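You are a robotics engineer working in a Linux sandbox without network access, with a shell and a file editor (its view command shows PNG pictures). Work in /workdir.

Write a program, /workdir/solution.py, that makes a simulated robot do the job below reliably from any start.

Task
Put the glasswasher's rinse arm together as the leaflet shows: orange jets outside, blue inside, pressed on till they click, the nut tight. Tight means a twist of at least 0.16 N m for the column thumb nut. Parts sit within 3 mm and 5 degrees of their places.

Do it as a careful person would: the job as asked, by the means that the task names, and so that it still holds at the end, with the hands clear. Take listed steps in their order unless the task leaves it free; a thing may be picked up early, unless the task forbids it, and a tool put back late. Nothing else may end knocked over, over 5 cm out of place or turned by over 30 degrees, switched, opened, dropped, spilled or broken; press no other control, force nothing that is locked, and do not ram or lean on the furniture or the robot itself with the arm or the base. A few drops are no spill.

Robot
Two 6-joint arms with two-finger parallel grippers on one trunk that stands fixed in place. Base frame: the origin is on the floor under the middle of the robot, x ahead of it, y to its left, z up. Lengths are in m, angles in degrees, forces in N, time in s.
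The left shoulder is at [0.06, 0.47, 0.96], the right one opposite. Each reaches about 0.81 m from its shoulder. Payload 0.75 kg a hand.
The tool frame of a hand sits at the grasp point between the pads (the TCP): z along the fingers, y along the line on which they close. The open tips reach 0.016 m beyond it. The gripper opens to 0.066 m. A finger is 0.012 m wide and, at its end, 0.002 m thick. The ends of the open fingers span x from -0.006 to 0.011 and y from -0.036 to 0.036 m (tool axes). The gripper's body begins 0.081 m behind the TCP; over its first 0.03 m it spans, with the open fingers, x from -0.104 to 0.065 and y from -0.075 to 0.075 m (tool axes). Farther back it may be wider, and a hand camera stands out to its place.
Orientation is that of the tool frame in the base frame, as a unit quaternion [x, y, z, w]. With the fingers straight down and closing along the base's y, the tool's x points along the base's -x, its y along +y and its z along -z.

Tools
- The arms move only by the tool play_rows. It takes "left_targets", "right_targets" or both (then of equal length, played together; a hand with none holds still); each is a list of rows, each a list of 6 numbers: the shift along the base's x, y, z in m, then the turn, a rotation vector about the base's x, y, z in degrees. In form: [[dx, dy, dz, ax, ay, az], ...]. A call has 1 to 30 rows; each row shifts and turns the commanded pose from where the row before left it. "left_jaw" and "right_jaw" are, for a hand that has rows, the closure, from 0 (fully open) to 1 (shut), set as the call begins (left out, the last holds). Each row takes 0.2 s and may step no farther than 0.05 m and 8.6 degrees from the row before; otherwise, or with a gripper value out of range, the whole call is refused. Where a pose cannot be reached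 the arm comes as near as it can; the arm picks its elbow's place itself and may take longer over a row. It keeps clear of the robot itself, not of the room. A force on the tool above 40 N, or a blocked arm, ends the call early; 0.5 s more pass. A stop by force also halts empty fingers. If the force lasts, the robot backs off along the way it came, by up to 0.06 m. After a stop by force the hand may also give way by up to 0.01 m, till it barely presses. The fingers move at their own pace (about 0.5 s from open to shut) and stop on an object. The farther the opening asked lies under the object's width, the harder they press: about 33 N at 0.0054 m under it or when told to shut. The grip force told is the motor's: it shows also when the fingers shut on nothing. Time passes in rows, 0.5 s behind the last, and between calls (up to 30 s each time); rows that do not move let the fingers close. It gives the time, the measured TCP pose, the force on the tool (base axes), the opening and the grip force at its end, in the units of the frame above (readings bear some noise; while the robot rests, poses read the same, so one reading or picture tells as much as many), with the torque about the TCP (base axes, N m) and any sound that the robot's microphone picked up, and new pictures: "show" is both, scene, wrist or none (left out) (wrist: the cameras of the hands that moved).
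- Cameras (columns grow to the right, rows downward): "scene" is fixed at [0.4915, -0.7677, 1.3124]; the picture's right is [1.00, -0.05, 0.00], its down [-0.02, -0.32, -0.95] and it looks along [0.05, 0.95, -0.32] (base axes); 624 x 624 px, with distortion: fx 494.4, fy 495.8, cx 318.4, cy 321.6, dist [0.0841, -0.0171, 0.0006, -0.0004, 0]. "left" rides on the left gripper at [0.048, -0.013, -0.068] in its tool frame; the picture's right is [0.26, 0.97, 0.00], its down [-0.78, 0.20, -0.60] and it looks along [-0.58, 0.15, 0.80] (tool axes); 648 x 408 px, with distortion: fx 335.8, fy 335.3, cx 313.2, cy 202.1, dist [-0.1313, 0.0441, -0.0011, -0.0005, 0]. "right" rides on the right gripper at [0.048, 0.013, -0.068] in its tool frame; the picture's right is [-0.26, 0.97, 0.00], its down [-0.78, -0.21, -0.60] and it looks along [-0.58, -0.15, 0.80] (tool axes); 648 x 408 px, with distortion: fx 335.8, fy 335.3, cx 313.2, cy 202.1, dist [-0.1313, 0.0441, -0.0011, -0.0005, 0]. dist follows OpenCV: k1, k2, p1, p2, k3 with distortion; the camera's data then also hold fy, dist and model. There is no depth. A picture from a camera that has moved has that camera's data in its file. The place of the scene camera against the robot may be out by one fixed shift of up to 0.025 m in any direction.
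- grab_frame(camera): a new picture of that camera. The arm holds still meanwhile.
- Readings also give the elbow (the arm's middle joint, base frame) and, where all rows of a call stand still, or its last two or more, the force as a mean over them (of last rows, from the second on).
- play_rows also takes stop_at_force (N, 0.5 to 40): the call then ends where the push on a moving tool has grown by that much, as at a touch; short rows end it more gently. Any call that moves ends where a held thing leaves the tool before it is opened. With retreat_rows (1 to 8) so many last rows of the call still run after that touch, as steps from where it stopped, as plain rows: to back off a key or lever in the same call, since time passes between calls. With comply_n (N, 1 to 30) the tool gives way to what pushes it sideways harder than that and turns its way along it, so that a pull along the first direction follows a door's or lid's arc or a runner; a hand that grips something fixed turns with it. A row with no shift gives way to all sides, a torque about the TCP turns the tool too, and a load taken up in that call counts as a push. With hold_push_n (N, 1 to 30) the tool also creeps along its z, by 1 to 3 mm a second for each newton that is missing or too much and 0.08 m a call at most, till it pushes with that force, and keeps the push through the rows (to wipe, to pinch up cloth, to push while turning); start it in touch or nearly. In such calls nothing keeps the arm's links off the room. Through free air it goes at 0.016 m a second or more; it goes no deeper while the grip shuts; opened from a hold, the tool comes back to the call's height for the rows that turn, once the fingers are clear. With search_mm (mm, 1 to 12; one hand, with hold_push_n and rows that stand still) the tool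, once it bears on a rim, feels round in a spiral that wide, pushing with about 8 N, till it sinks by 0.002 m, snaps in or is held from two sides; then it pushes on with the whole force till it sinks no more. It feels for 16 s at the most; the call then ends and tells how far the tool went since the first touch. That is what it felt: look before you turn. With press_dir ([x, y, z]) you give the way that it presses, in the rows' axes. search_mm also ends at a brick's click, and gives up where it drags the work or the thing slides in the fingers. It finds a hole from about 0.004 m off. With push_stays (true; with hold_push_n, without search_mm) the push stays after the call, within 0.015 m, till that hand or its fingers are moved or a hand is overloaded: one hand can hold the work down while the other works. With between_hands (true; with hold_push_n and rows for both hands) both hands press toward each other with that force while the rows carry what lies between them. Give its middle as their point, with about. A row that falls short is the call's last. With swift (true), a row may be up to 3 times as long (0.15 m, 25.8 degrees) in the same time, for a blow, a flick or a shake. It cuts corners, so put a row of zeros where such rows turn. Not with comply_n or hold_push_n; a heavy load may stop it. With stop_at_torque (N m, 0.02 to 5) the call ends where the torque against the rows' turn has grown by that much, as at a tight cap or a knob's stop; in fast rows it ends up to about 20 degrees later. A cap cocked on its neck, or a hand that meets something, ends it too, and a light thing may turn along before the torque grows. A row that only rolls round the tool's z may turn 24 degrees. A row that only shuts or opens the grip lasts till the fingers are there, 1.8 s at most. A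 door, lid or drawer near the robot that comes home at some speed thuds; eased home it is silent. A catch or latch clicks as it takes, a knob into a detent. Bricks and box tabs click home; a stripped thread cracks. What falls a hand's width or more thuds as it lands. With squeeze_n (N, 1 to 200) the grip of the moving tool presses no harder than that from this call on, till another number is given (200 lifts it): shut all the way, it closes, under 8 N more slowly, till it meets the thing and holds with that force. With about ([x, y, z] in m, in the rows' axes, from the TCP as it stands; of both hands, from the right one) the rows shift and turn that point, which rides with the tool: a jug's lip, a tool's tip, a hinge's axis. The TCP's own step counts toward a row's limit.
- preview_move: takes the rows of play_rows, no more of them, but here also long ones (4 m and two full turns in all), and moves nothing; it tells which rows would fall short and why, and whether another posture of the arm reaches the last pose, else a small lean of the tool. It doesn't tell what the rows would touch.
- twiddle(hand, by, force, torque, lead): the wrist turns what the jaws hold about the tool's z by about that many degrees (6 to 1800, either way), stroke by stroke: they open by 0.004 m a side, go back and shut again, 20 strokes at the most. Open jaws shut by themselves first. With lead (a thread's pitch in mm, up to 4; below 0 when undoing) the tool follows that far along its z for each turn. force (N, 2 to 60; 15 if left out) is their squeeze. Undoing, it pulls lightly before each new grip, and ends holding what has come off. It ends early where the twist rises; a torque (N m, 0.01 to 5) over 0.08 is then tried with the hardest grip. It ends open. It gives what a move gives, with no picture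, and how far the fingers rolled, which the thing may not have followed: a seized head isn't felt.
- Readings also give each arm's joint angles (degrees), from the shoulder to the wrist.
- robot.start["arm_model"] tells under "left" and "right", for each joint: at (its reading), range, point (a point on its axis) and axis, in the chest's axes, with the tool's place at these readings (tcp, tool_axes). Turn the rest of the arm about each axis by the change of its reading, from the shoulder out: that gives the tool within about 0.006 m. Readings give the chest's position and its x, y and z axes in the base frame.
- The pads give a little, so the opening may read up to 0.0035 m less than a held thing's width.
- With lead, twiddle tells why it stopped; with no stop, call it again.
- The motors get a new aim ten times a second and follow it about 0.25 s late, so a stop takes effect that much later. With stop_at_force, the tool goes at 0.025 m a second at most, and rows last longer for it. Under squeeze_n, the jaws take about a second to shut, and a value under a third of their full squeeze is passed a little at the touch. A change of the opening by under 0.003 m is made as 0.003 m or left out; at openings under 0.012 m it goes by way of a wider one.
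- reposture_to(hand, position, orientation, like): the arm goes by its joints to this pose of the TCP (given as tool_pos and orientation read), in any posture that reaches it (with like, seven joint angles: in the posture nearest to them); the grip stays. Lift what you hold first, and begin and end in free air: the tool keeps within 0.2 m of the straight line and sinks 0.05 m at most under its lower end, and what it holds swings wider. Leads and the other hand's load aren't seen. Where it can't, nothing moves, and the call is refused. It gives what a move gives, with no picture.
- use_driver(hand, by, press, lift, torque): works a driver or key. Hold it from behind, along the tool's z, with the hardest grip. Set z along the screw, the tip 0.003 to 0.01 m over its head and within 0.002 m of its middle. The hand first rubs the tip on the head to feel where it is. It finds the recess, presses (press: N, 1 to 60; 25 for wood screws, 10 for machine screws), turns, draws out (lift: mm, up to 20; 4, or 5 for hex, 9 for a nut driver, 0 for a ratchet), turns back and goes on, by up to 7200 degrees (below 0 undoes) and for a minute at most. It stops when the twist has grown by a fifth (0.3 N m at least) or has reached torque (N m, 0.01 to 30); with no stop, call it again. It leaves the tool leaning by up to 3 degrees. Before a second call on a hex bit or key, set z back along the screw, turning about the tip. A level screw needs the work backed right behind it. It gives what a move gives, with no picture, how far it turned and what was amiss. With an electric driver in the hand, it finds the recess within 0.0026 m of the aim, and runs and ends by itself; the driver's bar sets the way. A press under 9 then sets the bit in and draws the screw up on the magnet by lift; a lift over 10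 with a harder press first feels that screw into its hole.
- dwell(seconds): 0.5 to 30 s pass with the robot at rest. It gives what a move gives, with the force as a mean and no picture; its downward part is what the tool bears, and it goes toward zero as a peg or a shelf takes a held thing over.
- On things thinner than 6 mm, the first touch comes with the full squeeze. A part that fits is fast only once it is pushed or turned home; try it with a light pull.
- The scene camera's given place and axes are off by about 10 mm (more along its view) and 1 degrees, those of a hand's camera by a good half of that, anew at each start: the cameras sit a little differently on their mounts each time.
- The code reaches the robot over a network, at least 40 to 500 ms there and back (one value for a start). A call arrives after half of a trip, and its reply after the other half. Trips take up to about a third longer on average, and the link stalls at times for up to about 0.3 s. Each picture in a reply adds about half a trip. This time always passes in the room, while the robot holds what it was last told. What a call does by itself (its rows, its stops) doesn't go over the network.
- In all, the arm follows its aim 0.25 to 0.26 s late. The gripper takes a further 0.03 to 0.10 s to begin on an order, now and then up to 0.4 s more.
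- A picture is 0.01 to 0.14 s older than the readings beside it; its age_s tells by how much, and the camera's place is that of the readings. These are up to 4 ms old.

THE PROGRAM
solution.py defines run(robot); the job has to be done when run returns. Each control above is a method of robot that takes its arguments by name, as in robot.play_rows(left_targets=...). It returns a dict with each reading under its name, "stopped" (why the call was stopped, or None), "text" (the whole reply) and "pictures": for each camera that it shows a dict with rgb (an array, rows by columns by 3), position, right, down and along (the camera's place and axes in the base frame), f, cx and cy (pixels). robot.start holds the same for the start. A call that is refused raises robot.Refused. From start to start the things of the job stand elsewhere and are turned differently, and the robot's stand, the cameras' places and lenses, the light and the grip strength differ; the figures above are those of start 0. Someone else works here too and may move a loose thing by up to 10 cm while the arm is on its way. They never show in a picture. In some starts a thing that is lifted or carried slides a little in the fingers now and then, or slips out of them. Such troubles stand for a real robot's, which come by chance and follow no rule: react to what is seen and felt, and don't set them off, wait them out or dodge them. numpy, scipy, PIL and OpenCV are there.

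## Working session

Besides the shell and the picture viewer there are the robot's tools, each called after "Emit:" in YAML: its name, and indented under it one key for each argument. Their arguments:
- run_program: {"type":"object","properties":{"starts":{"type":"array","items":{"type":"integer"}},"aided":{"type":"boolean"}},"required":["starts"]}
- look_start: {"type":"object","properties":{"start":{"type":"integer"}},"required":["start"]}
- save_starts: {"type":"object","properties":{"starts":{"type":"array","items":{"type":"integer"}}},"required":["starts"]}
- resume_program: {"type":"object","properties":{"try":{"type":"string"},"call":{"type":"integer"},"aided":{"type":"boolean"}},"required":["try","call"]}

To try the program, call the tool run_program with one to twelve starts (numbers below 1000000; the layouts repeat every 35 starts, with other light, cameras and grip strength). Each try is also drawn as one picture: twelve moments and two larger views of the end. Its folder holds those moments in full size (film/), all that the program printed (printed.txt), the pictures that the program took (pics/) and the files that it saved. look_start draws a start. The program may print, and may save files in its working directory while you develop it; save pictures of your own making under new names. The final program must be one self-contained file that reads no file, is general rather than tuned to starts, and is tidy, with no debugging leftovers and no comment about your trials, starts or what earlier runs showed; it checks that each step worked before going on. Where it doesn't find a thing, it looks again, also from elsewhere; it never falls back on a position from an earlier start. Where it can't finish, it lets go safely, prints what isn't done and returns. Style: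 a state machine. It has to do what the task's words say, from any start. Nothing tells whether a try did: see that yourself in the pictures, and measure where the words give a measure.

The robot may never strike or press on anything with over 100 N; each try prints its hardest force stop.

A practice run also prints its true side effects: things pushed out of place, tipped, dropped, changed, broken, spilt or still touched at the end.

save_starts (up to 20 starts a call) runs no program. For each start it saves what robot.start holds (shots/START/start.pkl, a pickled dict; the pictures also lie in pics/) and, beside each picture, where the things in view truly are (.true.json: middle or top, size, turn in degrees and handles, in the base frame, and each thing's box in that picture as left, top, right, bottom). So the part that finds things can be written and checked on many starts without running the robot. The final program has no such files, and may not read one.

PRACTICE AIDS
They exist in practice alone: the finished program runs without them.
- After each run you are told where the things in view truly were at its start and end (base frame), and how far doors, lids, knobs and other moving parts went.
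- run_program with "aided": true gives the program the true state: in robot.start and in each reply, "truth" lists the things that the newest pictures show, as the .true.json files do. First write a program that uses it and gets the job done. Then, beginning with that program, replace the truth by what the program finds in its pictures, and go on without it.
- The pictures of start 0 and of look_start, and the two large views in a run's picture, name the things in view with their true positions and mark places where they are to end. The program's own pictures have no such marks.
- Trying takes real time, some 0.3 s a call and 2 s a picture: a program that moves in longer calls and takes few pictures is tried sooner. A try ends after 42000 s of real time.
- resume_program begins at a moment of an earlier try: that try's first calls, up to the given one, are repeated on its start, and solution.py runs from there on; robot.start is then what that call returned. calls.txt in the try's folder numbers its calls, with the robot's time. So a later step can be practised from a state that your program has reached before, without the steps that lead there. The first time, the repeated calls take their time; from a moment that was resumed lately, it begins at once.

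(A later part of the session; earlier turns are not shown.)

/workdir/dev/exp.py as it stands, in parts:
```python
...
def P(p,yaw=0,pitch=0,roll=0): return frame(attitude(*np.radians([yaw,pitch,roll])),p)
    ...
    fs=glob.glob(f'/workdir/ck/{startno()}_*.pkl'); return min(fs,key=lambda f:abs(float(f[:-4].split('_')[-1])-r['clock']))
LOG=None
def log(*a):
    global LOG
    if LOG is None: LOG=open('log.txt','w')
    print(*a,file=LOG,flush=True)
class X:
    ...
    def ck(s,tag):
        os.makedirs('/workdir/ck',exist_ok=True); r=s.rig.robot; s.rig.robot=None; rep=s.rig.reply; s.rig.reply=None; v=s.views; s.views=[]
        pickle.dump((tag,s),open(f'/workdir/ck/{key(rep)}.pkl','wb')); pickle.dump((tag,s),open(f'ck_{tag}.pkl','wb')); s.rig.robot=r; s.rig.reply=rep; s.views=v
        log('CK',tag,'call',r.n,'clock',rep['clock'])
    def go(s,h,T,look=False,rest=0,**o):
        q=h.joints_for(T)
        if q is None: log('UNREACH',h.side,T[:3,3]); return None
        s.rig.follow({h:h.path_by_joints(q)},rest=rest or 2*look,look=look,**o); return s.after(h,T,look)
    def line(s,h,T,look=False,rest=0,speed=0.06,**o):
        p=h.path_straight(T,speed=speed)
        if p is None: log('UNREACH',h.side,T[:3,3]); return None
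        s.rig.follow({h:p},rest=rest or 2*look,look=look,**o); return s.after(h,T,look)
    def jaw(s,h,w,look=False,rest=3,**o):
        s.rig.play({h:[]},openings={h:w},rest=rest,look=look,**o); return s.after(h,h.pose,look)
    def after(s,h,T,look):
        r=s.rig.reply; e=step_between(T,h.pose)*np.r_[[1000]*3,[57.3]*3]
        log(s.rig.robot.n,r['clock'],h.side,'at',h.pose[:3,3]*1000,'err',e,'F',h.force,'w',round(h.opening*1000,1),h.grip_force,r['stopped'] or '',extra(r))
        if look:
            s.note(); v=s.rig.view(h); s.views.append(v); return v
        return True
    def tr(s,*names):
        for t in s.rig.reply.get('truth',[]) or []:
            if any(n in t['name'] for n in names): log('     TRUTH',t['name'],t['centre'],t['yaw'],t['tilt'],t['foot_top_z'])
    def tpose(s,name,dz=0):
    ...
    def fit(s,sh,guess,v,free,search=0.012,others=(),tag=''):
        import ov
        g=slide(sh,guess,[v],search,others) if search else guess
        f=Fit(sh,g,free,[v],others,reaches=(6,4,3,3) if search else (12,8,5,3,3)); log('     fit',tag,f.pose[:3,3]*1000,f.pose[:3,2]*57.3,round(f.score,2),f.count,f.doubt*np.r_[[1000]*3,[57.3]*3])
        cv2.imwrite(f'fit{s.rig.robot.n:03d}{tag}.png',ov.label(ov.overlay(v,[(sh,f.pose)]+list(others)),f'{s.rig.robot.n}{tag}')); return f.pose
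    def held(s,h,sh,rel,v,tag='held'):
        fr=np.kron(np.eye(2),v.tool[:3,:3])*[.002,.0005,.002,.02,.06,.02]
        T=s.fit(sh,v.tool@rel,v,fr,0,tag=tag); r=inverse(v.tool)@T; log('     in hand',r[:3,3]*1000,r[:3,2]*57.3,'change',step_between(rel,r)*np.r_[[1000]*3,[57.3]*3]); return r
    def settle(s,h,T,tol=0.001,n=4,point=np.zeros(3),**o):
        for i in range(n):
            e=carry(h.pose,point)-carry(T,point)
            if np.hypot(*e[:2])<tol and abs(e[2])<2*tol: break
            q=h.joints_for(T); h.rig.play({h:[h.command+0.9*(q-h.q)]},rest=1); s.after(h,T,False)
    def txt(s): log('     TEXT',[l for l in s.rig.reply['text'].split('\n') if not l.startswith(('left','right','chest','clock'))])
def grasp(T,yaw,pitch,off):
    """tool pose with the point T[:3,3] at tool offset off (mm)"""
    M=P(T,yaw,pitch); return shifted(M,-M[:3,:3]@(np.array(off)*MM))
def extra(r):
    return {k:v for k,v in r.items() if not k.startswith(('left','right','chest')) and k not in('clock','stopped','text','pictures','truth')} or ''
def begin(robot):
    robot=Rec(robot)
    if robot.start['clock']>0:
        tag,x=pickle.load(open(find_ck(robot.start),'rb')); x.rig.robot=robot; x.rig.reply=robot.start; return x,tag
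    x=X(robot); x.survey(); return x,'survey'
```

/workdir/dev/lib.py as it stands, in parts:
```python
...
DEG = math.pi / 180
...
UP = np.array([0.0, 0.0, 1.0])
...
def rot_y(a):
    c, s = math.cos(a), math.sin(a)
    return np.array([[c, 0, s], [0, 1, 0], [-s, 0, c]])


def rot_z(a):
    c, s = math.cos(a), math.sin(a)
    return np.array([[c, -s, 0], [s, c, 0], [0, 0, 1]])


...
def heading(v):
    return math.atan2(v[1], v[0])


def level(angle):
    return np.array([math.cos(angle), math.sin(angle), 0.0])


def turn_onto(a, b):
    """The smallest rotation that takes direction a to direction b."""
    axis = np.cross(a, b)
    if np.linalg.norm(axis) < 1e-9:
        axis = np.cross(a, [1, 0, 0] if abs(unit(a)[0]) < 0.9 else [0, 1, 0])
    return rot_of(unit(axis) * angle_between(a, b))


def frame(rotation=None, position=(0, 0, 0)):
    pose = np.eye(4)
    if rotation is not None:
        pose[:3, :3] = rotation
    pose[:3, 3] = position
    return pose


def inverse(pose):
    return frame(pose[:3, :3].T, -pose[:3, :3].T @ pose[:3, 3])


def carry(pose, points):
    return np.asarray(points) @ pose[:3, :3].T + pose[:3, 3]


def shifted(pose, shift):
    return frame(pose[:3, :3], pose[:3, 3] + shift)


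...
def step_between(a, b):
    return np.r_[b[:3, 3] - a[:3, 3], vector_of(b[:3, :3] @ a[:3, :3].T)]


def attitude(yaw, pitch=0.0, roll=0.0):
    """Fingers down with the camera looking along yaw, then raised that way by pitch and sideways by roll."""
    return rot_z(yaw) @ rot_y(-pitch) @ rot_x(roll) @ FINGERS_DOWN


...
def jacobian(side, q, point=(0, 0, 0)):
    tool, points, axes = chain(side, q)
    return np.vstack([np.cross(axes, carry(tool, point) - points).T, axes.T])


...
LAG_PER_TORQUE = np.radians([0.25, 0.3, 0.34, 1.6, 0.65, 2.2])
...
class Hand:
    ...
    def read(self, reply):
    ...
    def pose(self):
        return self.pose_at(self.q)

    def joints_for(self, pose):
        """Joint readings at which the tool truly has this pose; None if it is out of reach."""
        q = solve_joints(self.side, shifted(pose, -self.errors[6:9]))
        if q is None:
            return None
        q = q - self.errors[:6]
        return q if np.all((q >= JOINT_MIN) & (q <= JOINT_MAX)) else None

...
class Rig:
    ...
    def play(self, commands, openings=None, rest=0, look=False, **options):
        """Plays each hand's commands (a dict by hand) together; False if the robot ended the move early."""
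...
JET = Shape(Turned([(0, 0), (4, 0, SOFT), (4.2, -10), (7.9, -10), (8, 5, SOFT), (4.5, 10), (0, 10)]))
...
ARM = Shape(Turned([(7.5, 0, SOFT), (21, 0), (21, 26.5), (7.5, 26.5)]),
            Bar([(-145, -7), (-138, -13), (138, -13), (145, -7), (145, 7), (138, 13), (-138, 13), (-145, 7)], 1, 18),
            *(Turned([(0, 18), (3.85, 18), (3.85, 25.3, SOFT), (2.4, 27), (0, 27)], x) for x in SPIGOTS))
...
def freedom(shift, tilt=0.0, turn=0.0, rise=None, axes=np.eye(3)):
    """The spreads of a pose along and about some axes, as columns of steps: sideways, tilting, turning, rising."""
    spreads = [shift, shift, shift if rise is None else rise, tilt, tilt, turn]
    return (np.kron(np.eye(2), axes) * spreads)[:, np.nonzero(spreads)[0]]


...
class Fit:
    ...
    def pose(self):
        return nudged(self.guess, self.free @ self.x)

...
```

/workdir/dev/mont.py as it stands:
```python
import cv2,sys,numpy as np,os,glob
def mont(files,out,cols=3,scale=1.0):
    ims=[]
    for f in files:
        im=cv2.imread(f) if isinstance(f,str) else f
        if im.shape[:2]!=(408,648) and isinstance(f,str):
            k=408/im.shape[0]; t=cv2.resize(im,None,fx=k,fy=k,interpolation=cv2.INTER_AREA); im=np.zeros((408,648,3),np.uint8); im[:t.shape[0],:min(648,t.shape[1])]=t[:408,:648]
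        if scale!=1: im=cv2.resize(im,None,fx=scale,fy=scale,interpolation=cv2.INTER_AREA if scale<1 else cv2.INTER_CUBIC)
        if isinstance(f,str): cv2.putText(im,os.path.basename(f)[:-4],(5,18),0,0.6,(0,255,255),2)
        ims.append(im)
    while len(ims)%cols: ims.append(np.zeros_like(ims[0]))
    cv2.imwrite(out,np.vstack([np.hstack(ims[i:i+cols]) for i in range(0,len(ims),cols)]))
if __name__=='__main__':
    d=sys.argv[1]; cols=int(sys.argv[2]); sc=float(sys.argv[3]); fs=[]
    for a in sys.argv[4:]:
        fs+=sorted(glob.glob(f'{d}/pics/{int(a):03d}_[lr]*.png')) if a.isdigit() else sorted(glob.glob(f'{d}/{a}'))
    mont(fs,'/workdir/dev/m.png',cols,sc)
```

```bash
cd /workdir && cut -c1-200 runs/008_start3/log.txt
```

```text
1 25.2 left at [ 429.69  138.24 1046.32] err [-0.31 -1.76 -5.68  0.45  0.52 -0.18] F [ 16.6 -14.2   6.6] w 66.0 0.1  
     fit col [431.59 139.74 910.7 ] [ 0.   0.  57.3] 0.87 159 [0.24 0.15 0.55 0.   0.   0.  ]
2 26.8 left at [ 429.59  138.34 1046.55] err [0. 0. 0. 0. 0. 0.] F [ 9.8 -9.   1.8] w 40.1 0.1  
3 28.6 left at [433.27 139.43 974.32] err [-0.05  1.15 -2.84  0.35  0.18  0.26] F [ 12.9 -12.6   1.4] w 40.1 0.0  
4 29.6 left at [432.68 139.84 974.97] err [-0.64  1.55 -2.19  0.33  0.17  0.25] F [ 8.6 -8.  -1.2] w 40.1 0.0  
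5 30.6 left at [432.53 138.02 977.61] err [-0.79 -0.26  0.45 -0.36 -0.05 -0.3 ] F [ 2.7 -2.1 -4.8] w 40.1 0.1  
6 32.4 left at [432.8  138.71 977.42] err [0. 0. 0. 0. 0. 0.] F [ 3.6 -3.4  0.3] w 13.3 32.8  
7 34.0 left at [432.8  138.71 977.42] err [-0.52  0.43  0.26 -0.23 -0.08 -0.45] F [ 3.3 -3.6  0.3] w 13.3 33.3  
8 36.0 left at [429.5  141.71 995.49] err [ -3.82   3.42 -11.67   0.98   1.45  -0.01] F [ -6.9   6.1 -19.7] w 13.3 32.7  
     TRUTH rinse column [0.426, 0.144, 0.978] -89.0 1 [0.928, 1.028]
     TRUTH column thumb nut [0.449, -0.207, 0.907] 30.0 0 [0.9, 0.915]
9 38.7 left at [429.71 141.49 996.  ] err [-3.6   3.2  18.84  0.94  1.37 -0.02] F [ -5.7   6.  -19.3] w 13.3 33.1  
10 40.2 left at [421.61 157.02 977.29] err [ -6.71 -36.27 -29.87   1.99   3.1   -1.95] F [-11.    9.8  -3.4] w 13.3 32.6 stopped in row 5 (left hand): the force on the tool passed its limit at 40 N (t
     TRUTH rinse column [0.418, 0.159, 0.96] -91.0 0 [0.912, 1.009]
     TRUTH column thumb nut [0.449, -0.207, 0.907] 30.0 0 [0.9, 0.915]
11 42.6 left at [416.13 171.91 977.59] err [-12.19 -21.38   0.43  -0.98   0.09  -3.14] F [ 13.9 -20.1  -2.3] w 13.3 32.5  {'stops so far': '1, the hardest at 40 N'}
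     TRUTH rinse column [0.413, 0.173, 0.96] -91.0 0 [0.912, 1.009]
     TRUTH column thumb nut [0.449, -0.207, 0.907] 30.0 0 [0.9, 0.915]
12 44.1 left at [423.39 183.79 979.56] err [0. 0. 0. 0. 0. 0.] F [ 12.9 -12.5   0. ] w 40.8 0.9  {'stops so far': '1, the hardest at 40 N'}
     TRUTH rinse column [0.413, 0.173, 0.96] -91.0 0 [0.912, 1.009]
     TRUTH column thumb nut [0.449, -0.207, 0.907] 30.0 0 [0.9, 0.915]
13 45.9 left at [ 426.65  191.71 1050.72] err [-1.67 -1.58  3.56 -0.61  0.05  0.68] F [ 2.4 -1.9 -7.3] w 40.5 0.0  {'stops so far': '1, the hardest at 40 N'}
14 47.7 left at [ 426.57  191.92 1051.2 ] err [0. 0. 0. 0. 0. 0.] F [-6.1  3.1 -2.4] w 66.0 0.0  {'stops so far': '1, the hardest at 40 N'}
     fit col [423.69 183.91 910.79] [ 0.   0.  57.3] 0.22 155 [0.65 0.58 1.54 0.   0.   0.  ]
     TRUTH rinse column [0.413, 0.173, 0.96] -91.0 0 [0.912, 1.009]
     TRUTH column thumb nut [0.449, -0.207, 0.907] 30.0 0 [0.9, 0.915]
CK col call 14 clock 47.7
15 50.1 left at [ 426.14  392.04 1042.62] err [-0.86 -1.96  4.62 -0.16 -0.21  0.2 ] F [13.  -2.6  2.3] w 66.0 0.1  {'stops so far': '1, the hardest at 40 N'}
16 52.5 left at [425.33 392.14 971.17] err [-1.67 -1.86  3.17 -0.13 -0.56  0.05] F [0.1 0.2 4.4] w 66.0 0.0  {'stops so far': '1, the hardest at 40 N'}
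     fit ring [428.94 393.6  917.43] [ 0.   0.  57.3] 0.92 86 [0.24 0.1  0.58 0.   0.   0.  ]
17 54.0 left at [425.29 392.38 970.62] err [0. 0. 0. 0. 0. 0.] F [-1.7  0.   3.5] w 50.0 0.1  {'stops so far': '1, the hardest at 40 N'}
18 55.2 left at [430.83 391.17 941.28] err [-1.3  -1.26  5.35 -0.24 -0.56 -0.01] F [ 1.6 -0.8  5.1] w 50.0 0.0  {'stops so far': '1, the hardest at 40 N'}
19 56.2 left at [431.02 391.6  935.24] err [-1.12 -0.84 -0.69 -0.13 -0.01  0.04] F [0.  0.2 3.8] w 50.0 0.1  {'stops so far': '1, the hardest at 40 N'}
20 57.2 left at [431.3  392.92 934.36] err [-0.84  0.49 -1.57 -0.08  0.1   0.03] F [-3.8  0.5  2.6] w 50.0 0.1  {'stops so far': '1, the hardest at 40 N'}
21 58.2 left at [430.9  390.9  931.19] err [-1.23 -1.53  1.26 -0.11 -0.24  0.17] F [2.1 0.  4.6] w 50.0 0.1  {'stops so far': '1, the hardest at 40 N'}
22 59.2 left at [430.71 390.8  929.76] err [-1.42 -1.64 -0.18 -0.12 -0.1   0.07] F [-1.4  0.   4. ] w 50.0 0.0  {'stops so far': '1, the hardest at 40 N'}
23 60.2 left at [430.28 392.5  927.25] err [-1.85  0.07 -2.68  0.02  0.53 -0.08] F [-9.   1.  -0.1] w 50.0 0.1  {'stops so far': '1, the hardest at 40 N'}
24 61.1 left at [431.99 393.77 928.12] err [-0.15  1.33 -1.81 -0.02  0.32 -0.13] F [-10.2   2.   -1.8] w 50.0 0.1  {'stops so far': '1, the hardest at 40 N'}
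25 62.1 left at [432.48 393.88 928.52] err [ 0.34  1.44 -1.41  0.21  0.21 -0.02] F [-3.6  1.6 -1. ] w 50.0 0.0  {'stops so far': '1, the hardest at 40 N'}
26 63.9 left at [432.64 393.85 928.56] err [0. 0. 0. 0. 0. 0.] F [-6.9  2.2  0.8] w 32.6 33.0  {'stops so far': '1, the hardest at 40 N'}
     fit held [429.58 395.08 917.28] [-0.31  0.12 57.3 ] 0.86 67 [0.22 0.09 0.41 0.72 0.65 1.15]
     in hand [ 3.25  0.09 11.29] [  0.58   0.12 -57.3 ] change [ 0.07  0.09  0.2  -0.01 -0.31 -0.  ]
27 67.2 left at [ 433.6   390.39 1050.31] err [ 1.47 -2.04  0.38 -0.4   0.13  0.28] F [ 0.8 -0.2 -5.8] w 32.6 32.9  {'stops so far': '1, the hardest at 40 N'}
     fit held [ 430.53  391.51 1039.05] [-0.4   0.68 57.29] 0.85 67 [0.22 0.1  0.41 0.73 0.67 1.15]
     in hand [ 3.27  0.1  11.26] [  0.59   0.08 -57.3 ] change [ 0.02  0.01 -0.04 -0.03 -0.01 -0.  ]
28 69.5 left at [ 447.82  163.49 1047.68] err [ 0.95 -4.04 -2.33  0.28 -0.17 -0.24] F [-15.2  12.6  -8.7] w 32.6 32.5  {'stops so far': '1, the hardest at 40 N'}
     fit held [ 445.24  165.61 1036.34] [-0.21 -0.21 57.3 ] 0.81 67 [0.23 0.12 0.43 0.76 0.7  1.15]
     in hand [ 3.21  0.16 11.38] [  0.66   0.12 -57.3 ] change [-0.06  0.06  0.12  0.04 -0.07  0.  ]
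     fit col [415.39 172.99 910.26] [ 0.   0.  57.3] 0.79 118 [0.18 0.12 0.71 0.   0.   0.  ]
29 71.0 left at [ 420.03  171.55 1027.97] err [ 2.    0.62 -4.63  0.14  0.38  0.03] F [ 15.2 -12.    5.6] w 32.6 33.0  {'stops so far': '1, the hardest at 40 N'}
30 71.9 left at [ 417.95  170.9  1031.68] err [-0.08 -0.02 -0.92 -0.08  0.17  0.2 ] F [12.5 -9.5  0.8] w 32.6 32.9  {'stops so far': '1, the hardest at 40 N'}
31 73.7 left at [ 417.88  171.47 1014.  ] err [-0.15  0.54 -2.6   0.25  0.08 -0.18] F [ 14.8 -12.6   4.7] w 32.6 32.9  {'stops so far': '1, the hardest at 40 N'}
32 74.8 left at [ 417.82  171.44 1014.22] err [-0.2   0.52 -2.39  0.24  0.05 -0.19] F [ 5.5 -4.2 -2.2] w 32.6 33.4  {'stops so far': '1, the hardest at 40 N'}
33 75.8 left at [ 417.9   171.54 1015.31] err [-0.13  0.61 -1.3   0.13 -0.05 -0.18] F [ 6.6 -6.1 -2.8] w 32.6 33.2  {'stops so far': '1, the hardest at 40 N'}
34 77.4 left at [ 417.39  170.98 1004.79] err [-0.64  0.05  0.18 -0.25  0.1   0.01] F [ 1.6 -1.2  2.5] w 32.6 33.0  {'stops so far': '1, the hardest at 40 N'}
     fit held [414.77 172.92 993.32] [ 0.02  0.36 57.3 ] 0.72 67 [0.27 0.13 0.47 0.78 0.82 1.15]
     in hand [ 3.14  0.11 11.5 ] [  0.79   0.17 -57.29] change [-0.07 -0.04  0.12  0.04 -0.13  0.  ]
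     TRUTH rinse column [0.413, 0.173, 0.96] -91.0 0 [0.912, 1.009]
     TRUTH bearing ring [0.413, 0.173, 0.994] 150.0 0 [0.988, 1.0]
     TRUTH rinse arm [0.556, 0.161, 0.925] -84.0 0 [0.912, 0.939]
     TRUTH column thumb nut [0.449, -0.207, 0.907] 30.0 0 [0.9, 0.915]
35 79.7 left at [418.14 171.79 987.73] err [ 0.12  0.87  3.63 -0.17 -0.38 -0.1 ] F [ 1.7 -1.1  5.3] w 32.6 33.1  {'stops so far': '1, the hardest at 40 N'}
     fit held [415.54 173.82 976.54] [-0.64  0.26 57.3 ] 0.61 67 [0.26 0.15 0.58 0.9  0.82 1.15]
     in hand [ 3.25  0.13 11.21] [  0.92   0.05 -57.29] change [ 0.04 -0.03 -0.17 -0.08 -0.26 -0.  ]
     TRUTH rinse column [0.413, 0.173, 0.96] -91.0 0 [0.912, 1.009]
     TRUTH bearing ring [0.414, 0.174, 0.977] 150.0 0 [0.971, 0.983]
     TRUTH rinse arm [0.556, 0.161, 0.925] -84.0 0 [0.912, 0.939]
     TRUTH column thumb nut [0.449, -0.207, 0.907] 30.0 0 [0.9, 0.915]
36 82.2 left at [417.8  171.56 967.63] err [-0.23  0.63  4.02 -0.25 -0.46 -0.14] F [ 1.5 -0.9  3.9] w 32.6 33.1  {'stops so far': '1, the hardest at 40 N'}
     fit held [415.25 173.53 956.11] [-0.4   0.22 57.3 ] 0.62 67 [0.25 0.13 0.61 0.82 0.8  1.15]
     in hand [ 3.18  0.11 11.53] [  0.59   0.13 -57.3 ] change [-0.03 -0.05  0.15  0.01  0.07  0.  ]
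     TRUTH rinse column [0.413, 0.173, 0.96] -91.0 0 [0.912, 1.009]
     TRUTH bearing ring [0.414, 0.174, 0.957] 150.0 0 [0.951, 0.963]
     TRUTH rinse arm [0.556, 0.161, 0.925] -84.0 0 [0.912, 0.939]
     TRUTH column thumb nut [0.449, -0.207, 0.907] 30.0 0 [0.9, 0.915]
37 83.9 left at [417.9  171.37 967.52] err [0. 0. 0. 0. 0. 0.] F [ 5.  -4.4  3. ] w 44.5 0.0  {'stops so far': '1, the hardest at 40 N'}
     TRUTH rinse column [0.413, 0.173, 0.96] -91.0 0 [0.912, 1.009]
     TRUTH bearing ring [0.413, 0.174, 0.954] 150.0 0 [0.948, 0.96]
     TRUTH rinse arm [0.556, 0.161, 0.925] -84.0 0 [0.912, 0.939]
     TRUTH column thumb nut [0.449, -0.207, 0.907] 30.0 0 [0.9, 0.915]
38 86.5 left at [ 417.93  171.82 1061.72] err [ 0.03  0.46  4.2  -0.33 -0.33 -0.23] F [-12.9  10.7  -7.4] w 44.5 0.1  {'stops so far': '1, the hardest at 40 N'}
     TRUTH rinse column [0.413, 0.173, 0.96] -91.0 0 [0.912, 1.009]
     TRUTH bearing ring [0.413, 0.174, 0.954] 150.0 0 [0.948, 0.96]
     TRUTH rinse arm [0.556, 0.161, 0.925] -84.0 0 [0.912, 0.939]
     TRUTH column thumb nut [0.449, -0.207, 0.907] 30.0 0 [0.9, 0.915]
CK ring call 38 clock 86.5
39 88.4 left at [ 417.61  172.08 1061.84] err [0. 0. 0. 0. 0. 0.] F [-2.3  1.1  0.1] w 65.6 0.1  {'stops so far': '1, the hardest at 40 N'}
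40 90.8 left at [557.39 163.57 993.84] err [ 1.39  2.57  1.84  0.15 -0.47  0.2 ] F [-16.4  12.6  -5.1] w 65.6 0.2  {'stops so far': '1, the hardest at 40 N'}
     fit arm [558.1  160.81 909.2 ] [ 0.   0.  57.3] 0.78 242 [0.13 0.1  0.17 0.   0.   0.07]
-84.07974943125521 [[-0.1   0.99  0.02  0.56]
 [ 0.98  0.1  -0.17  0.16]
 [-0.17  0.   -0.98  0.93]
 [ 0.    0.    0.    1.  ]]
UNREACH left [0.56 0.16 0.97]
41 94.0 left at [558.15 158.81 935.06] err [-0.15 -0.05  1.39 -0.23  0.47 -0.04] F [-22.2  11.6  -3.8] w 65.6 0.1  {'stops so far': '1, the hardest at 40 N'}
42 95.8 left at [558.08 158.55 935.38] err [0. 0. 0. 0. 0. 0.] F [-1.4 -0.1  2.9] w 41.1 33.0  {'stops so far': '1, the hardest at 40 N'}
     fit held [557.89 160.12 910.66] [-0.02  0.28 57.3 ] 0.73 176 [0.2  0.31 0.31 0.16 0.44 0.1 ]
     in hand [ 5.96  0.25 24.04] [ -9.94  -0.65 -56.43] change [-0.57  0.25 -1.06 -0.2  -0.19 -0.2 ]
43 97.9 left at [540.49 160.47 975.57] err [ 2.19  1.61 -8.1   0.46  1.33 -0.1 ] F [ 4.1 -2.  -8.7] w 41.1 32.8  {'stops so far': '1, the hardest at 40 N'}
     fit held [540.02 162.38 950.95] [ 0.59 -0.17 57.3 ] 0.76 175 [0.18 0.29 0.3  0.15 0.43 0.1 ]
     in hand [ 5.94  0.27 23.97] [ -9.59  -0.7  -56.49] change [-0.02  0.02 -0.07 -0.07 -0.36 -0.08]
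     TRUTH rinse arm [0.539, 0.163, 0.966] -84.0 1 [0.951, 0.98]
     TRUTH rinse arm leaflet [0.946, 0.097, 1.033] -96.0 0 [0.9, 1.165]
44 100.2 left at [ 479.78  160.2  1036.46] err [  1.48   1.33 -12.21   0.78   1.09   0.17] F [ 21.  -13.3   4.9] w 41.1 32.9  {'stops so far': '1, the hardest at 40 N'}
45 101.6 left at [ 419.03  145.67 1053.2 ] err [ 0.83 -0.62 -3.69  0.17  0.28 -0.02] F [ 16.3 -14.    4.4] w 41.1 33.0  {'stops so far': '1, the hardest at 40 N'}
     fit held [ 418.71  147.58 1028.58] [ 0.21 -0.21 57.3 ] 0.75 175 [0.17 0.3  0.3  0.16 0.44 0.1 ]
     in hand [ 5.94  0.29 23.98] [ -9.62  -0.78 -56.48] change [-0.    0.02  0.   -0.07  0.04  0.03]
     fit col [414.72 172.47 910.06] [ 0.   0.  57.3] 0.62 17 [0.58 1.16 1.48 0.   0.   0.  ]
46 103.0 left at [ 414.46  171.77 1036.84] err [-0.49  1.12 -2.85 -0.15  0.2   0.15] F [ 14.6 -11.2   4. ] w 41.1 33.2  {'stops so far': '1, the hardest at 40 N'}
47 103.9 left at [ 413.96  172.35 1037.11] err [-0.99  1.69 -2.59 -0.07  0.3   0.15] F [ 0.2  0.  -6.6] w 41.1 33.4  {'stops so far': '1, the hardest at 40 N'}
48 104.9 left at [ 414.52  171.53 1042.92] err [-0.43  0.87  3.23 -0.09 -0.15 -0.07] F [-3.8  3.  -7.6] w 41.1 32.8  {'stops so far': '1, the hardest at 40 N'}
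49 105.9 left at [ 414.38  170.21 1043.34] err [-0.57 -0.45  3.65 -0.23 -0.32 -0.18] F [ 1.8 -1.4 -1.6] w 41.1 32.6  {'stops so far': '1, the hardest at 40 N'}
50 106.9 left at [ 414.84  169.94 1043.44] err [-0.11 -0.72  3.75 -0.32 -0.38  0.15] F [-0.4  0.3 -1.5] w 41.1 32.9  {'stops so far': '1, the hardest at 40 N'}
51 108.9 left at [ 414.24  171.38 1023.43] err [-0.71  0.72 -0.26 -0.01 -0.18  0.02] F [ 5.  -3.5  4. ] w 41.1 33.1  {'stops so far': '1, the hardest at 40 N'}
52 110.0 left at [ 414.34  171.48 1023.34] err [-0.61  0.83 -0.35 -0.   -0.18 -0.04] F [-7.6  4.7 -2.7] w 41.1 32.8  {'stops so far': '1, the hardest at 40 N'}
53 110.9 left at [ 414.   171.7 1023. ] err [-0.95  1.05 -0.7   0.1   0.01 -0.05] F [-11.9   8.6  -6.4] w 41.1 33.0  {'stops so far': '1, the hardest at 40 N'}
54 111.9 left at [ 414.84  170.99 1022.84] err [-0.11  0.33 -0.85  0.13  0.   -0.08] F [-11.7   7.8  -6.3] w 41.1 32.8  {'stops so far': '1, the hardest at 40 N'}
55 113.5 left at [ 415.12  170.91 1011.63] err [ 0.17  0.25 -0.06 -0.01 -0.2   0.06] F [ 7.4 -4.9  3.2] w 41.1 32.6  {'stops so far': '1, the hardest at 40 N'}
     fit held [414.98 172.6  986.86] [-0.2   0.07 57.3 ] 0.74 175 [0.15 0.29 0.29 0.15 0.41 0.1 ]
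     in hand [ 5.84  0.29 24.13] [ -9.56  -0.77 -56.49] change [-0.1  -0.    0.16  0.   -0.06 -0.03]
     TRUTH rinse column [0.413, 0.173, 0.96] -91.0 0 [0.912, 1.009]
     TRUTH bearing ring [0.413, 0.174, 0.954] 150.0 0 [0.948, 0.96]
     TRUTH rinse arm [0.413, 0.173, 1.002] -83.0 0 [0.988, 1.015]
     TRUTH column thumb nut [0.449, -0.207, 0.907] 30.0 0 [0.9, 0.915]
56 115.5 left at [414.65 171.81 998.13] err [-0.3   1.16  0.94 -0.04 -0.31  0.12] F [ 8.3 -6.2  3.7] w 41.1 33.1  {'stops so far': '1, the hardest at 40 N'}
     fit held [414.55 173.5  973.4 ] [-0.19  0.08 57.3 ] 0.73 175 [0.15 0.3  0.3  0.15 0.44 0.1 ]
     in hand [ 5.85  0.29 24.08] [ -9.59  -0.66 -56.49] change [-0.09 -0.    0.1   0.11 -0.03 -0.03]
     TRUTH rinse column [0.413, 0.173, 0.96] -91.0 0 [0.912, 1.009]
     TRUTH bearing ring [0.413, 0.174, 0.954] 150.0 0 [0.948, 0.96]
     TRUTH rinse arm [0.413, 0.174, 0.988] -83.0 0 [0.974, 1.002]
     TRUTH column thumb nut [0.449, -0.207, 0.907] 30.0 0 [0.9, 0.915]
57 117.4 left at [414.9  171.82 987.54] err [-0.05  1.16  4.85 -0.31 -0.7   0.08] F [ 3.  -2.3  4.4] w 41.1 33.3  {'stops so far': '1, the hardest at 40 N'}
     fit held [414.96 173.39 962.77] [-0.63  0.37 57.3 ] 0.72 175 [0.16 0.31 0.31 0.16 0.46 0.11]
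     in hand [ 5.85  0.28 24.11] [ -9.57  -0.7  -56.49] change [-0.09 -0.02  0.14  0.08 -0.05 -0.02]
     TRUTH rinse column [0.413, 0.173, 0.96] -91.0 0 [0.912, 1.009]
     TRUTH bearing ring [0.413, 0.174, 0.954] 150.0 0 [0.948, 0.96]
     TRUTH rinse arm [0.413, 0.174, 0.978] -83.0 1 [0.963, 0.992]
     TRUTH column thumb nut [0.449, -0.207, 0.907] 30.0 0 [0.9, 0.915]
58 119.1 left at [414.2  172.21 987.61] err [0. 0. 0. 0. 0. 0.] F [-1.9  1.4  1.1] w 53.0 0.0  {'stops so far': '1, the hardest at 40 N'}
     TRUTH rinse column [0.413, 0.173, 0.96] -91.0 0 [0.912, 1.009]
     TRUTH bearing ring [0.414, 0.174, 0.954] 150.0 0 [0.948, 0.96]
     TRUTH rinse arm [0.414, 0.174, 0.973] -84.0 0 [0.96, 0.987]
     TRUTH column thumb nut [0.449, -0.207, 0.907] 30.0 0 [0.9, 0.915]
59 121.8 left at [ 413.69  173.3  1084.71] err [-0.51  1.09  7.1  -0.44 -0.79  0.31] F [-11.5   8.5  -7.4] w 53.0 0.1  {'stops so far': '1, the hardest at 40 N'}
     TRUTH rinse column [0.413, 0.173, 0.96] -91.0 0 [0.912, 1.009]
     TRUTH bearing ring [0.414, 0.174, 0.954] 150.0 0 [0.948, 0.96]
     TRUTH rinse arm [0.414, 0.174, 0.973] -84.0 0 [0.96, 0.987]
     TRUTH column thumb nut [0.449, -0.207, 0.907] 30.0 0 [0.9, 0.915]
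CK arm call 59 clock 121.8
```

```bash
cd /workdir
python - <<'E'
s=open('dev/exp.py').read()
s=s.replace("k not in('clock',","k not in('stops so far','clock',")
s=s.replace("if any(n in t['name'] for n in names)","if any(t['name'].endswith(n) for n in names)")
s=s.replace("log(s.rig.robot.n,r['clock'],h.side,'at',h.pose[:3,3]*1000,'err',e,'F',h.force,'w',round(h.opening*1000,1),h.grip_force,r['stopped'] or '',extra(r))","log(s.rig.robot.n,r['clock'],h.side[0],f1(h.pose[:3,3]*1000),'e',f1(e),'F',f1(h.force,0),'w',round(h.opening*1000,1),round(h.grip_force),r['stopped'] or '',extra(r))")
s=s.replace("LOG=None","LOG=None\ndef f1(v,n=1): return '['+' '.join(f'{x:.{n}f}' for x in np.ravel(v))+']'",1)
s=s.replace("f.pose[:3,3]*1000,f.pose[:3,2]*57.3,round(f.score,2),f.count,f.doubt*np.r_[[1000]*3,[57.3]*3])","f1(f.pose[:3,3]*1000),f1(f.pose[:3,2]*57.3),round(f.score,2),f.count,f1(f.doubt*np.r_[[1000]*3,[57.3]*3]))")
s=s.replace("r[:3,3]*1000,r[:3,2]*57.3,'change',step_between(rel,r)*np.r_[[1000]*3,[57.3]*3])","f1(r[:3,3]*1000),f1(r[:3,2]*57.3),'change',f1(step_between(rel,r)*np.r_[[1000]*3,[57.3]*3]))")
open('dev/exp.py','w').write(s)
E
python dev/mont.py runs/008_start3 4 1 'fit*.png'; python - <<'E'
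import cv2,glob,numpy as np
fs=sorted(glob.glob('runs/008_start3/fit*.png')); fs=[fs[i] for i in (0,3,5,6,9,10,12,14)]
ims=[cv2.imread(f) for f in fs]; a=np.vstack([np.hstack(ims[:4]),np.hstack(ims[4:])])
p=sorted(glob.glob('runs/008_start3/pics/*_left.png')); b=np.hstack([cv2.resize(cv2.imread(p[i]),(640,403)) for i in (9,11,-1)])
cv2.imwrite('dev/m.png',np.vstack([a,b]))
E
```

```text
(no output)
```

View /workdir/dev/m.png

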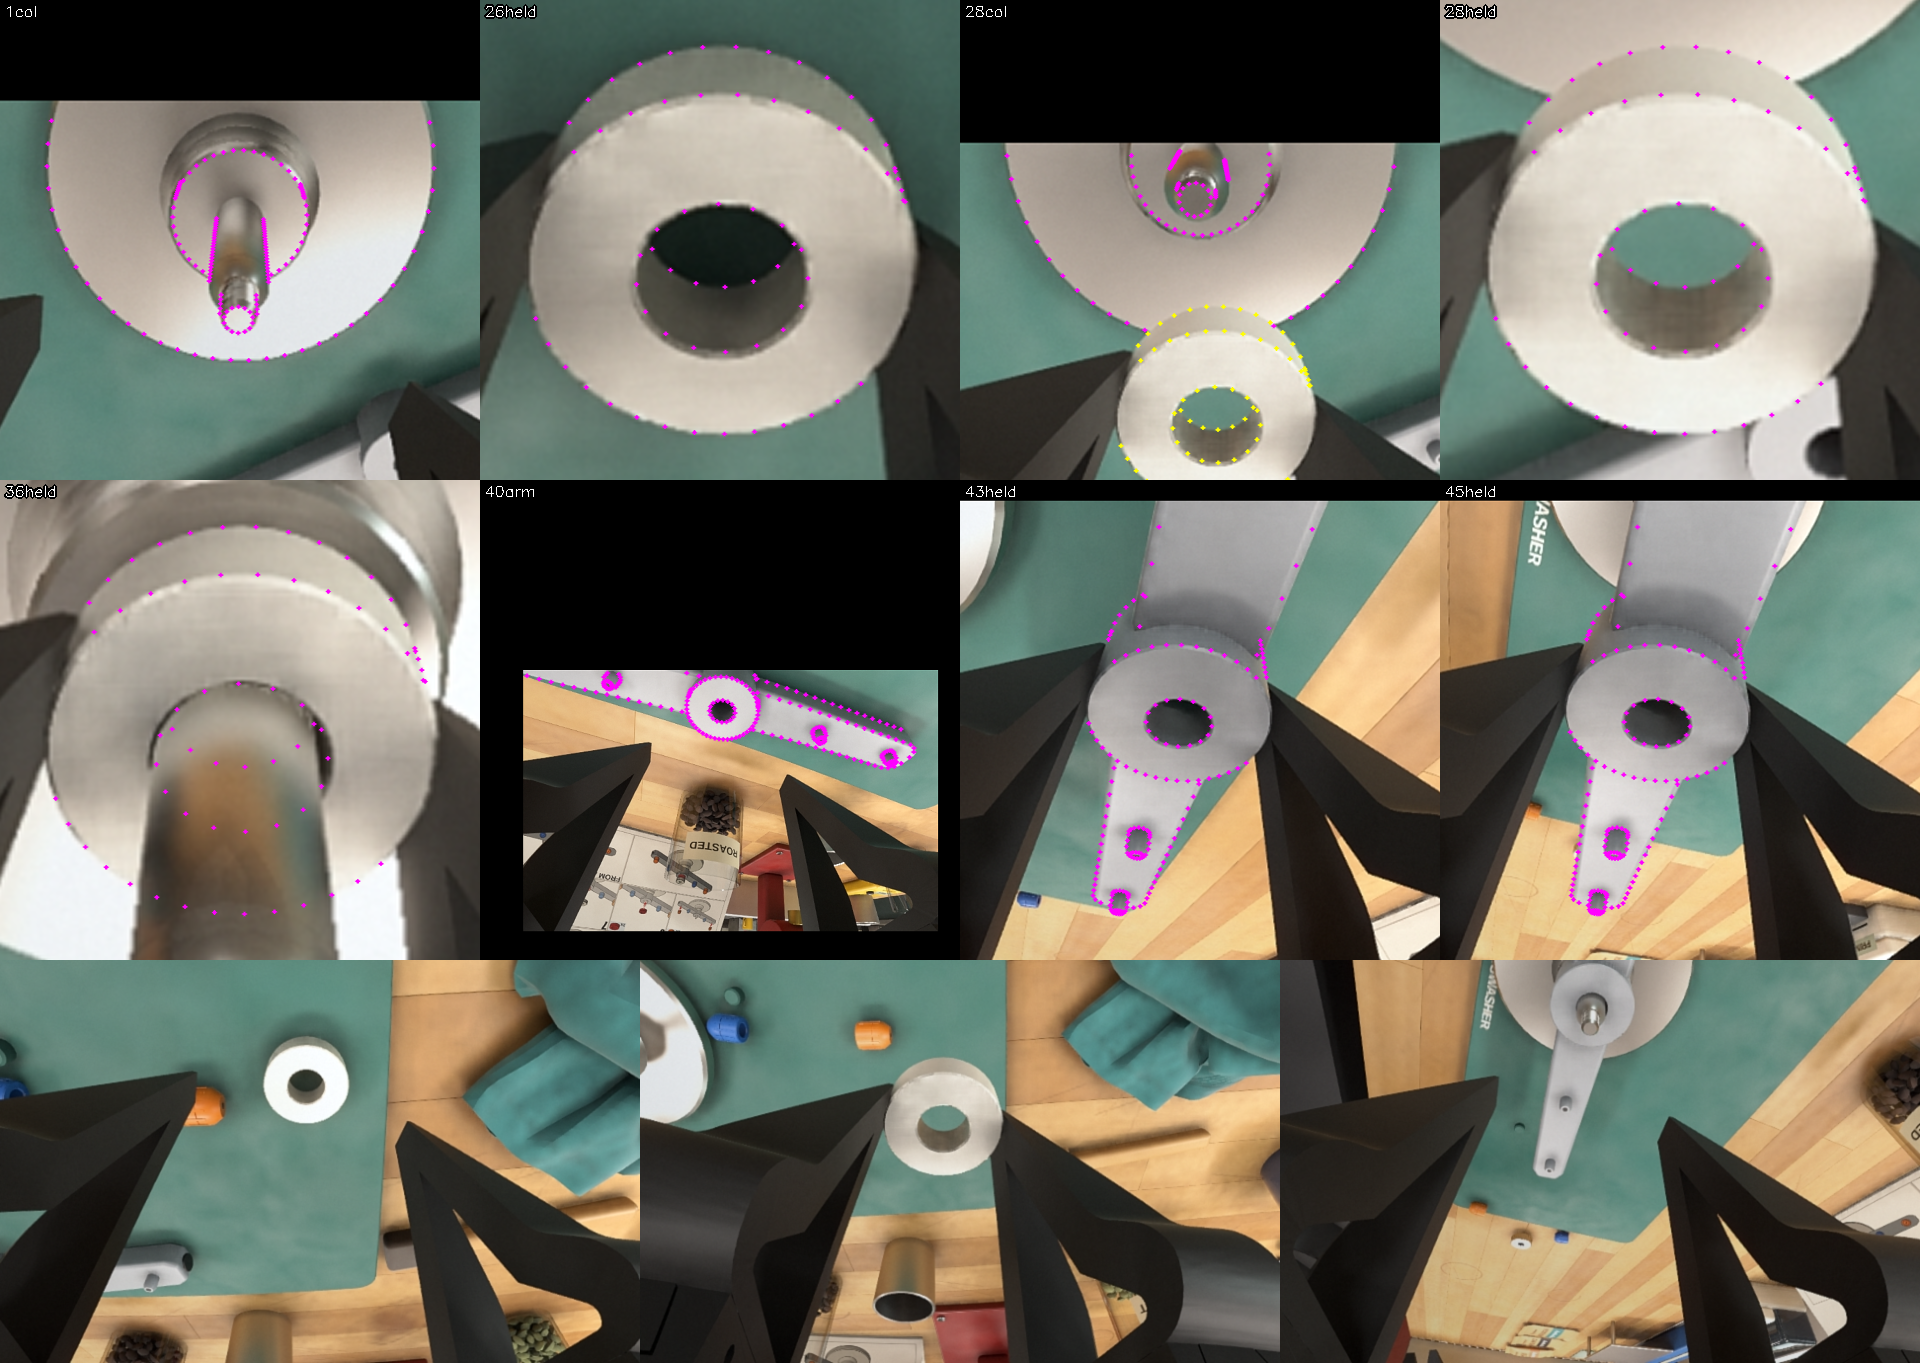

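```bash
cd /workdir && cat >> dev/exp.py <<'E'
def jet_pose(t):
    if t['tilt']<45: return frame(None,t['centre'])
    return frame(rot_z((t['yaw']-90)*DEG)@rot_y(math.pi/2),t['centre'])
def near_jet(x,p): return min(x.truth['rinse jet'][::-1],key=lambda j:round(np.linalg.norm(np.subtract(j['centre'][:2],p[:2])),1))
def upright(rel,yaw,pitch,point):
    Rw=attitude(yaw*DEG,pitch*DEG); Rw=turn_onto(Rw@rel[:3,2],UP)@Rw; return frame(Rw,point-Rw@rel[:3,3])
def push_cmd(h,F,point):
    return LAG_PER_TORQUE*(jacobian(h.side,h.q,point)[:3].T@np.array(F,float))
E
cat > solution.py <<'E'
import sys; sys.path.insert(0,'/workdir/dev')
from exp import *
def run(robot):
    x,tag=begin(robot); rig=x.rig; L,R=x.L,x.R; robot=rig.robot; C=x.C
    x.go(L,P([0.40,0.36,1.08],-95,20),look=True)
    J=jet_pose(near_jet(x,[0.433,0.347])); yaw=math.degrees(heading(-J[:3,2]))
    v=x.go(L,grasp(J[:3,3]+[0,0,0.03],yaw,25,[3,0,12]),look=True); J=x.fit(JET,jet_pose(near_jet(x,J[:3,3])),v,freedom(0.004,rise=0.002,turn=0.1),tag='jet'); yaw=math.degrees(heading(-J[:3,2]))
    G=grasp(J[:3,3]+[0,0,0.0],yaw,48,[5,0,10]); x.jaw(L,0.036)
    v=x.line(L,shifted(G,[0,0,0.012]),look=True); J=x.fit(JET,J,v,freedom(0.004,rise=0.002,turn=0.1),tag='jet'); yaw=math.degrees(heading(-J[:3,2])); G=grasp(J[:3,3],yaw,48,[5,0,10])
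    x.line(L,G,speed=0.02); x.settle(L,G,0.0012,2); rel=inverse(L.pose)@J; rel[1,3]=0; v=x.jaw(L,0,look=True,rest=5); rel=x.held(L,JET,rel,v)
    v=x.line(L,shifted(G,[0,0,0.14]),look=True); rel=x.held(L,JET,rel,v); x.rel=rel
    A=frame(rot_z(96*DEG),C[:3,3]+[0,0,0.049])
    for yw in range(0,360,20):
        q=L.joints_for(upright(rel,yw,-42,carry(A,[0.127,0,0.05]))); log(yw,None if q is None else f1(np.degrees(q),0))
    yw=90
    v=x.go(L,upright(rel,yw,-42,carry(A,[0.127,0,0.1])),look=True); rel=x.held(L,JET,rel,v)
    v=x.line(L,upright(rel,yw,-42,carry(A,[0.127,0,0.05])-0.02*level(yw*DEG)),look=True); rel=x.held(L,JET,rel,v)
    A=x.fit(ARM,A,v,freedom(0.003,rise=0.002,turn=0.02),others=[(JET,v.tool@rel)],tag='arm'); x.tr('arm','jet')
    T=lambda z:upright(rel,yw,-42,carry(A,[0.127,0,z+0.01]))
    x.line(L,T(0.032)); x.settle(L,T(0.032),0.0008); x.A=A; x.rel=rel; x.ck('hover')
    v=x.line(L,T(0.023),look=True,speed=0.015); x.held(L,JET,rel,v); x.tr('arm','jet','column')
    c0=L.command.copy()
    for F in (3,6,9,12,15,18,22):
        rig.play({L:[c0+push_cmd(L,[0,0,-F],rel[:3,3])]},rest=2,look=True); log('F',F); v=x.after(L,T(0.018),True); x.held(L,JET,rel,v); x.tr('arm','jet','column'); x.txt()
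        if 'click' in rig.reply['text'] or max(t['tilt'] for t in rig.reply['truth'] if t['name'] in('rinse arm','rinse column'))>4: break
    rig.play({L:[c0]},rest=2); x.jaw(L,0.03,look=True); x.line(L,shifted(L.pose,[0,0,0.04]),look=True); x.tr('arm','jet','column'); x.ck('jet1')
E
```

```text
(no output)
```

Emit:
resume_program:
  try: "runs/008_start3"
  call: 59
  aided: true

```text
start 3: the program ran to its end; ended at 150 s after 21 calls; force stops 2, the hardest at 42 N; side effects: rinse arm is still touched; picture: runs/009_start3/film.png
truly, at the start (base frame, m): rinse column middle [0.43, 0.14, 0.96], turned -90.0 degrees; bearing ring middle [0.427, 0.394, 0.918], turned 165.0 degrees; rinse arm middle [0.556, 0.161, 0.925], turned -84.0 degrees; thrust collar middle [0.344, -0.026, 0.917], turned 143.0 degrees; rinse jet middle [0.379, -0.131, 0.92], turned -96.0 degrees; rinse jet middle [0.501, -0.174, 0.908], turned -166.0 degrees; column thumb nut middle [0.449, -0.207, 0.907], turned 30.0 degrees; rinse parts board middle [0.47, 0.14, 0.909], turned -90.0 degrees
truly, at the end (base frame, m): rinse column middle [0.416, 0.164, 0.96], turned -90.0 degrees; bearing ring middle [0.408, 0.177, 0.964], turned -126.0 degrees; rinse arm middle [0.396, 0.333, 1.16], turned 102.0 degrees; thrust collar middle [0.344, -0.026, 0.917], turned 143.0 degrees; rinse jet middle [0.501, -0.174, 0.908], turned -166.0 degrees; column thumb nut middle [0.449, -0.207, 0.907], turned 30.0 degrees; rinse parts board middle [0.47, 0.14, 0.909], turned -90.0 degrees; teal t-shirt middle [0.398, 0.585, 0.932], its own corners (two of the hem, then the upper outer ends) [[0.319, 0.579, 0.901], [0.391, 0.589, 0.901], [0.448, 0.488, 0.901], [0.343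, 0.661, 0.901]], the middle of its top edge [0.482, 0.562, 0.905], 20% lying open; bench brush middle [0.55, 0.52, 0.907], turned -82.0 degrees; cup of grounds middle [0.67, 0.33, 0.933], turned -90.0 degrees; roasted bean jar middle [0.71, 0.2, 0.95], turned -90.0 degrees
```

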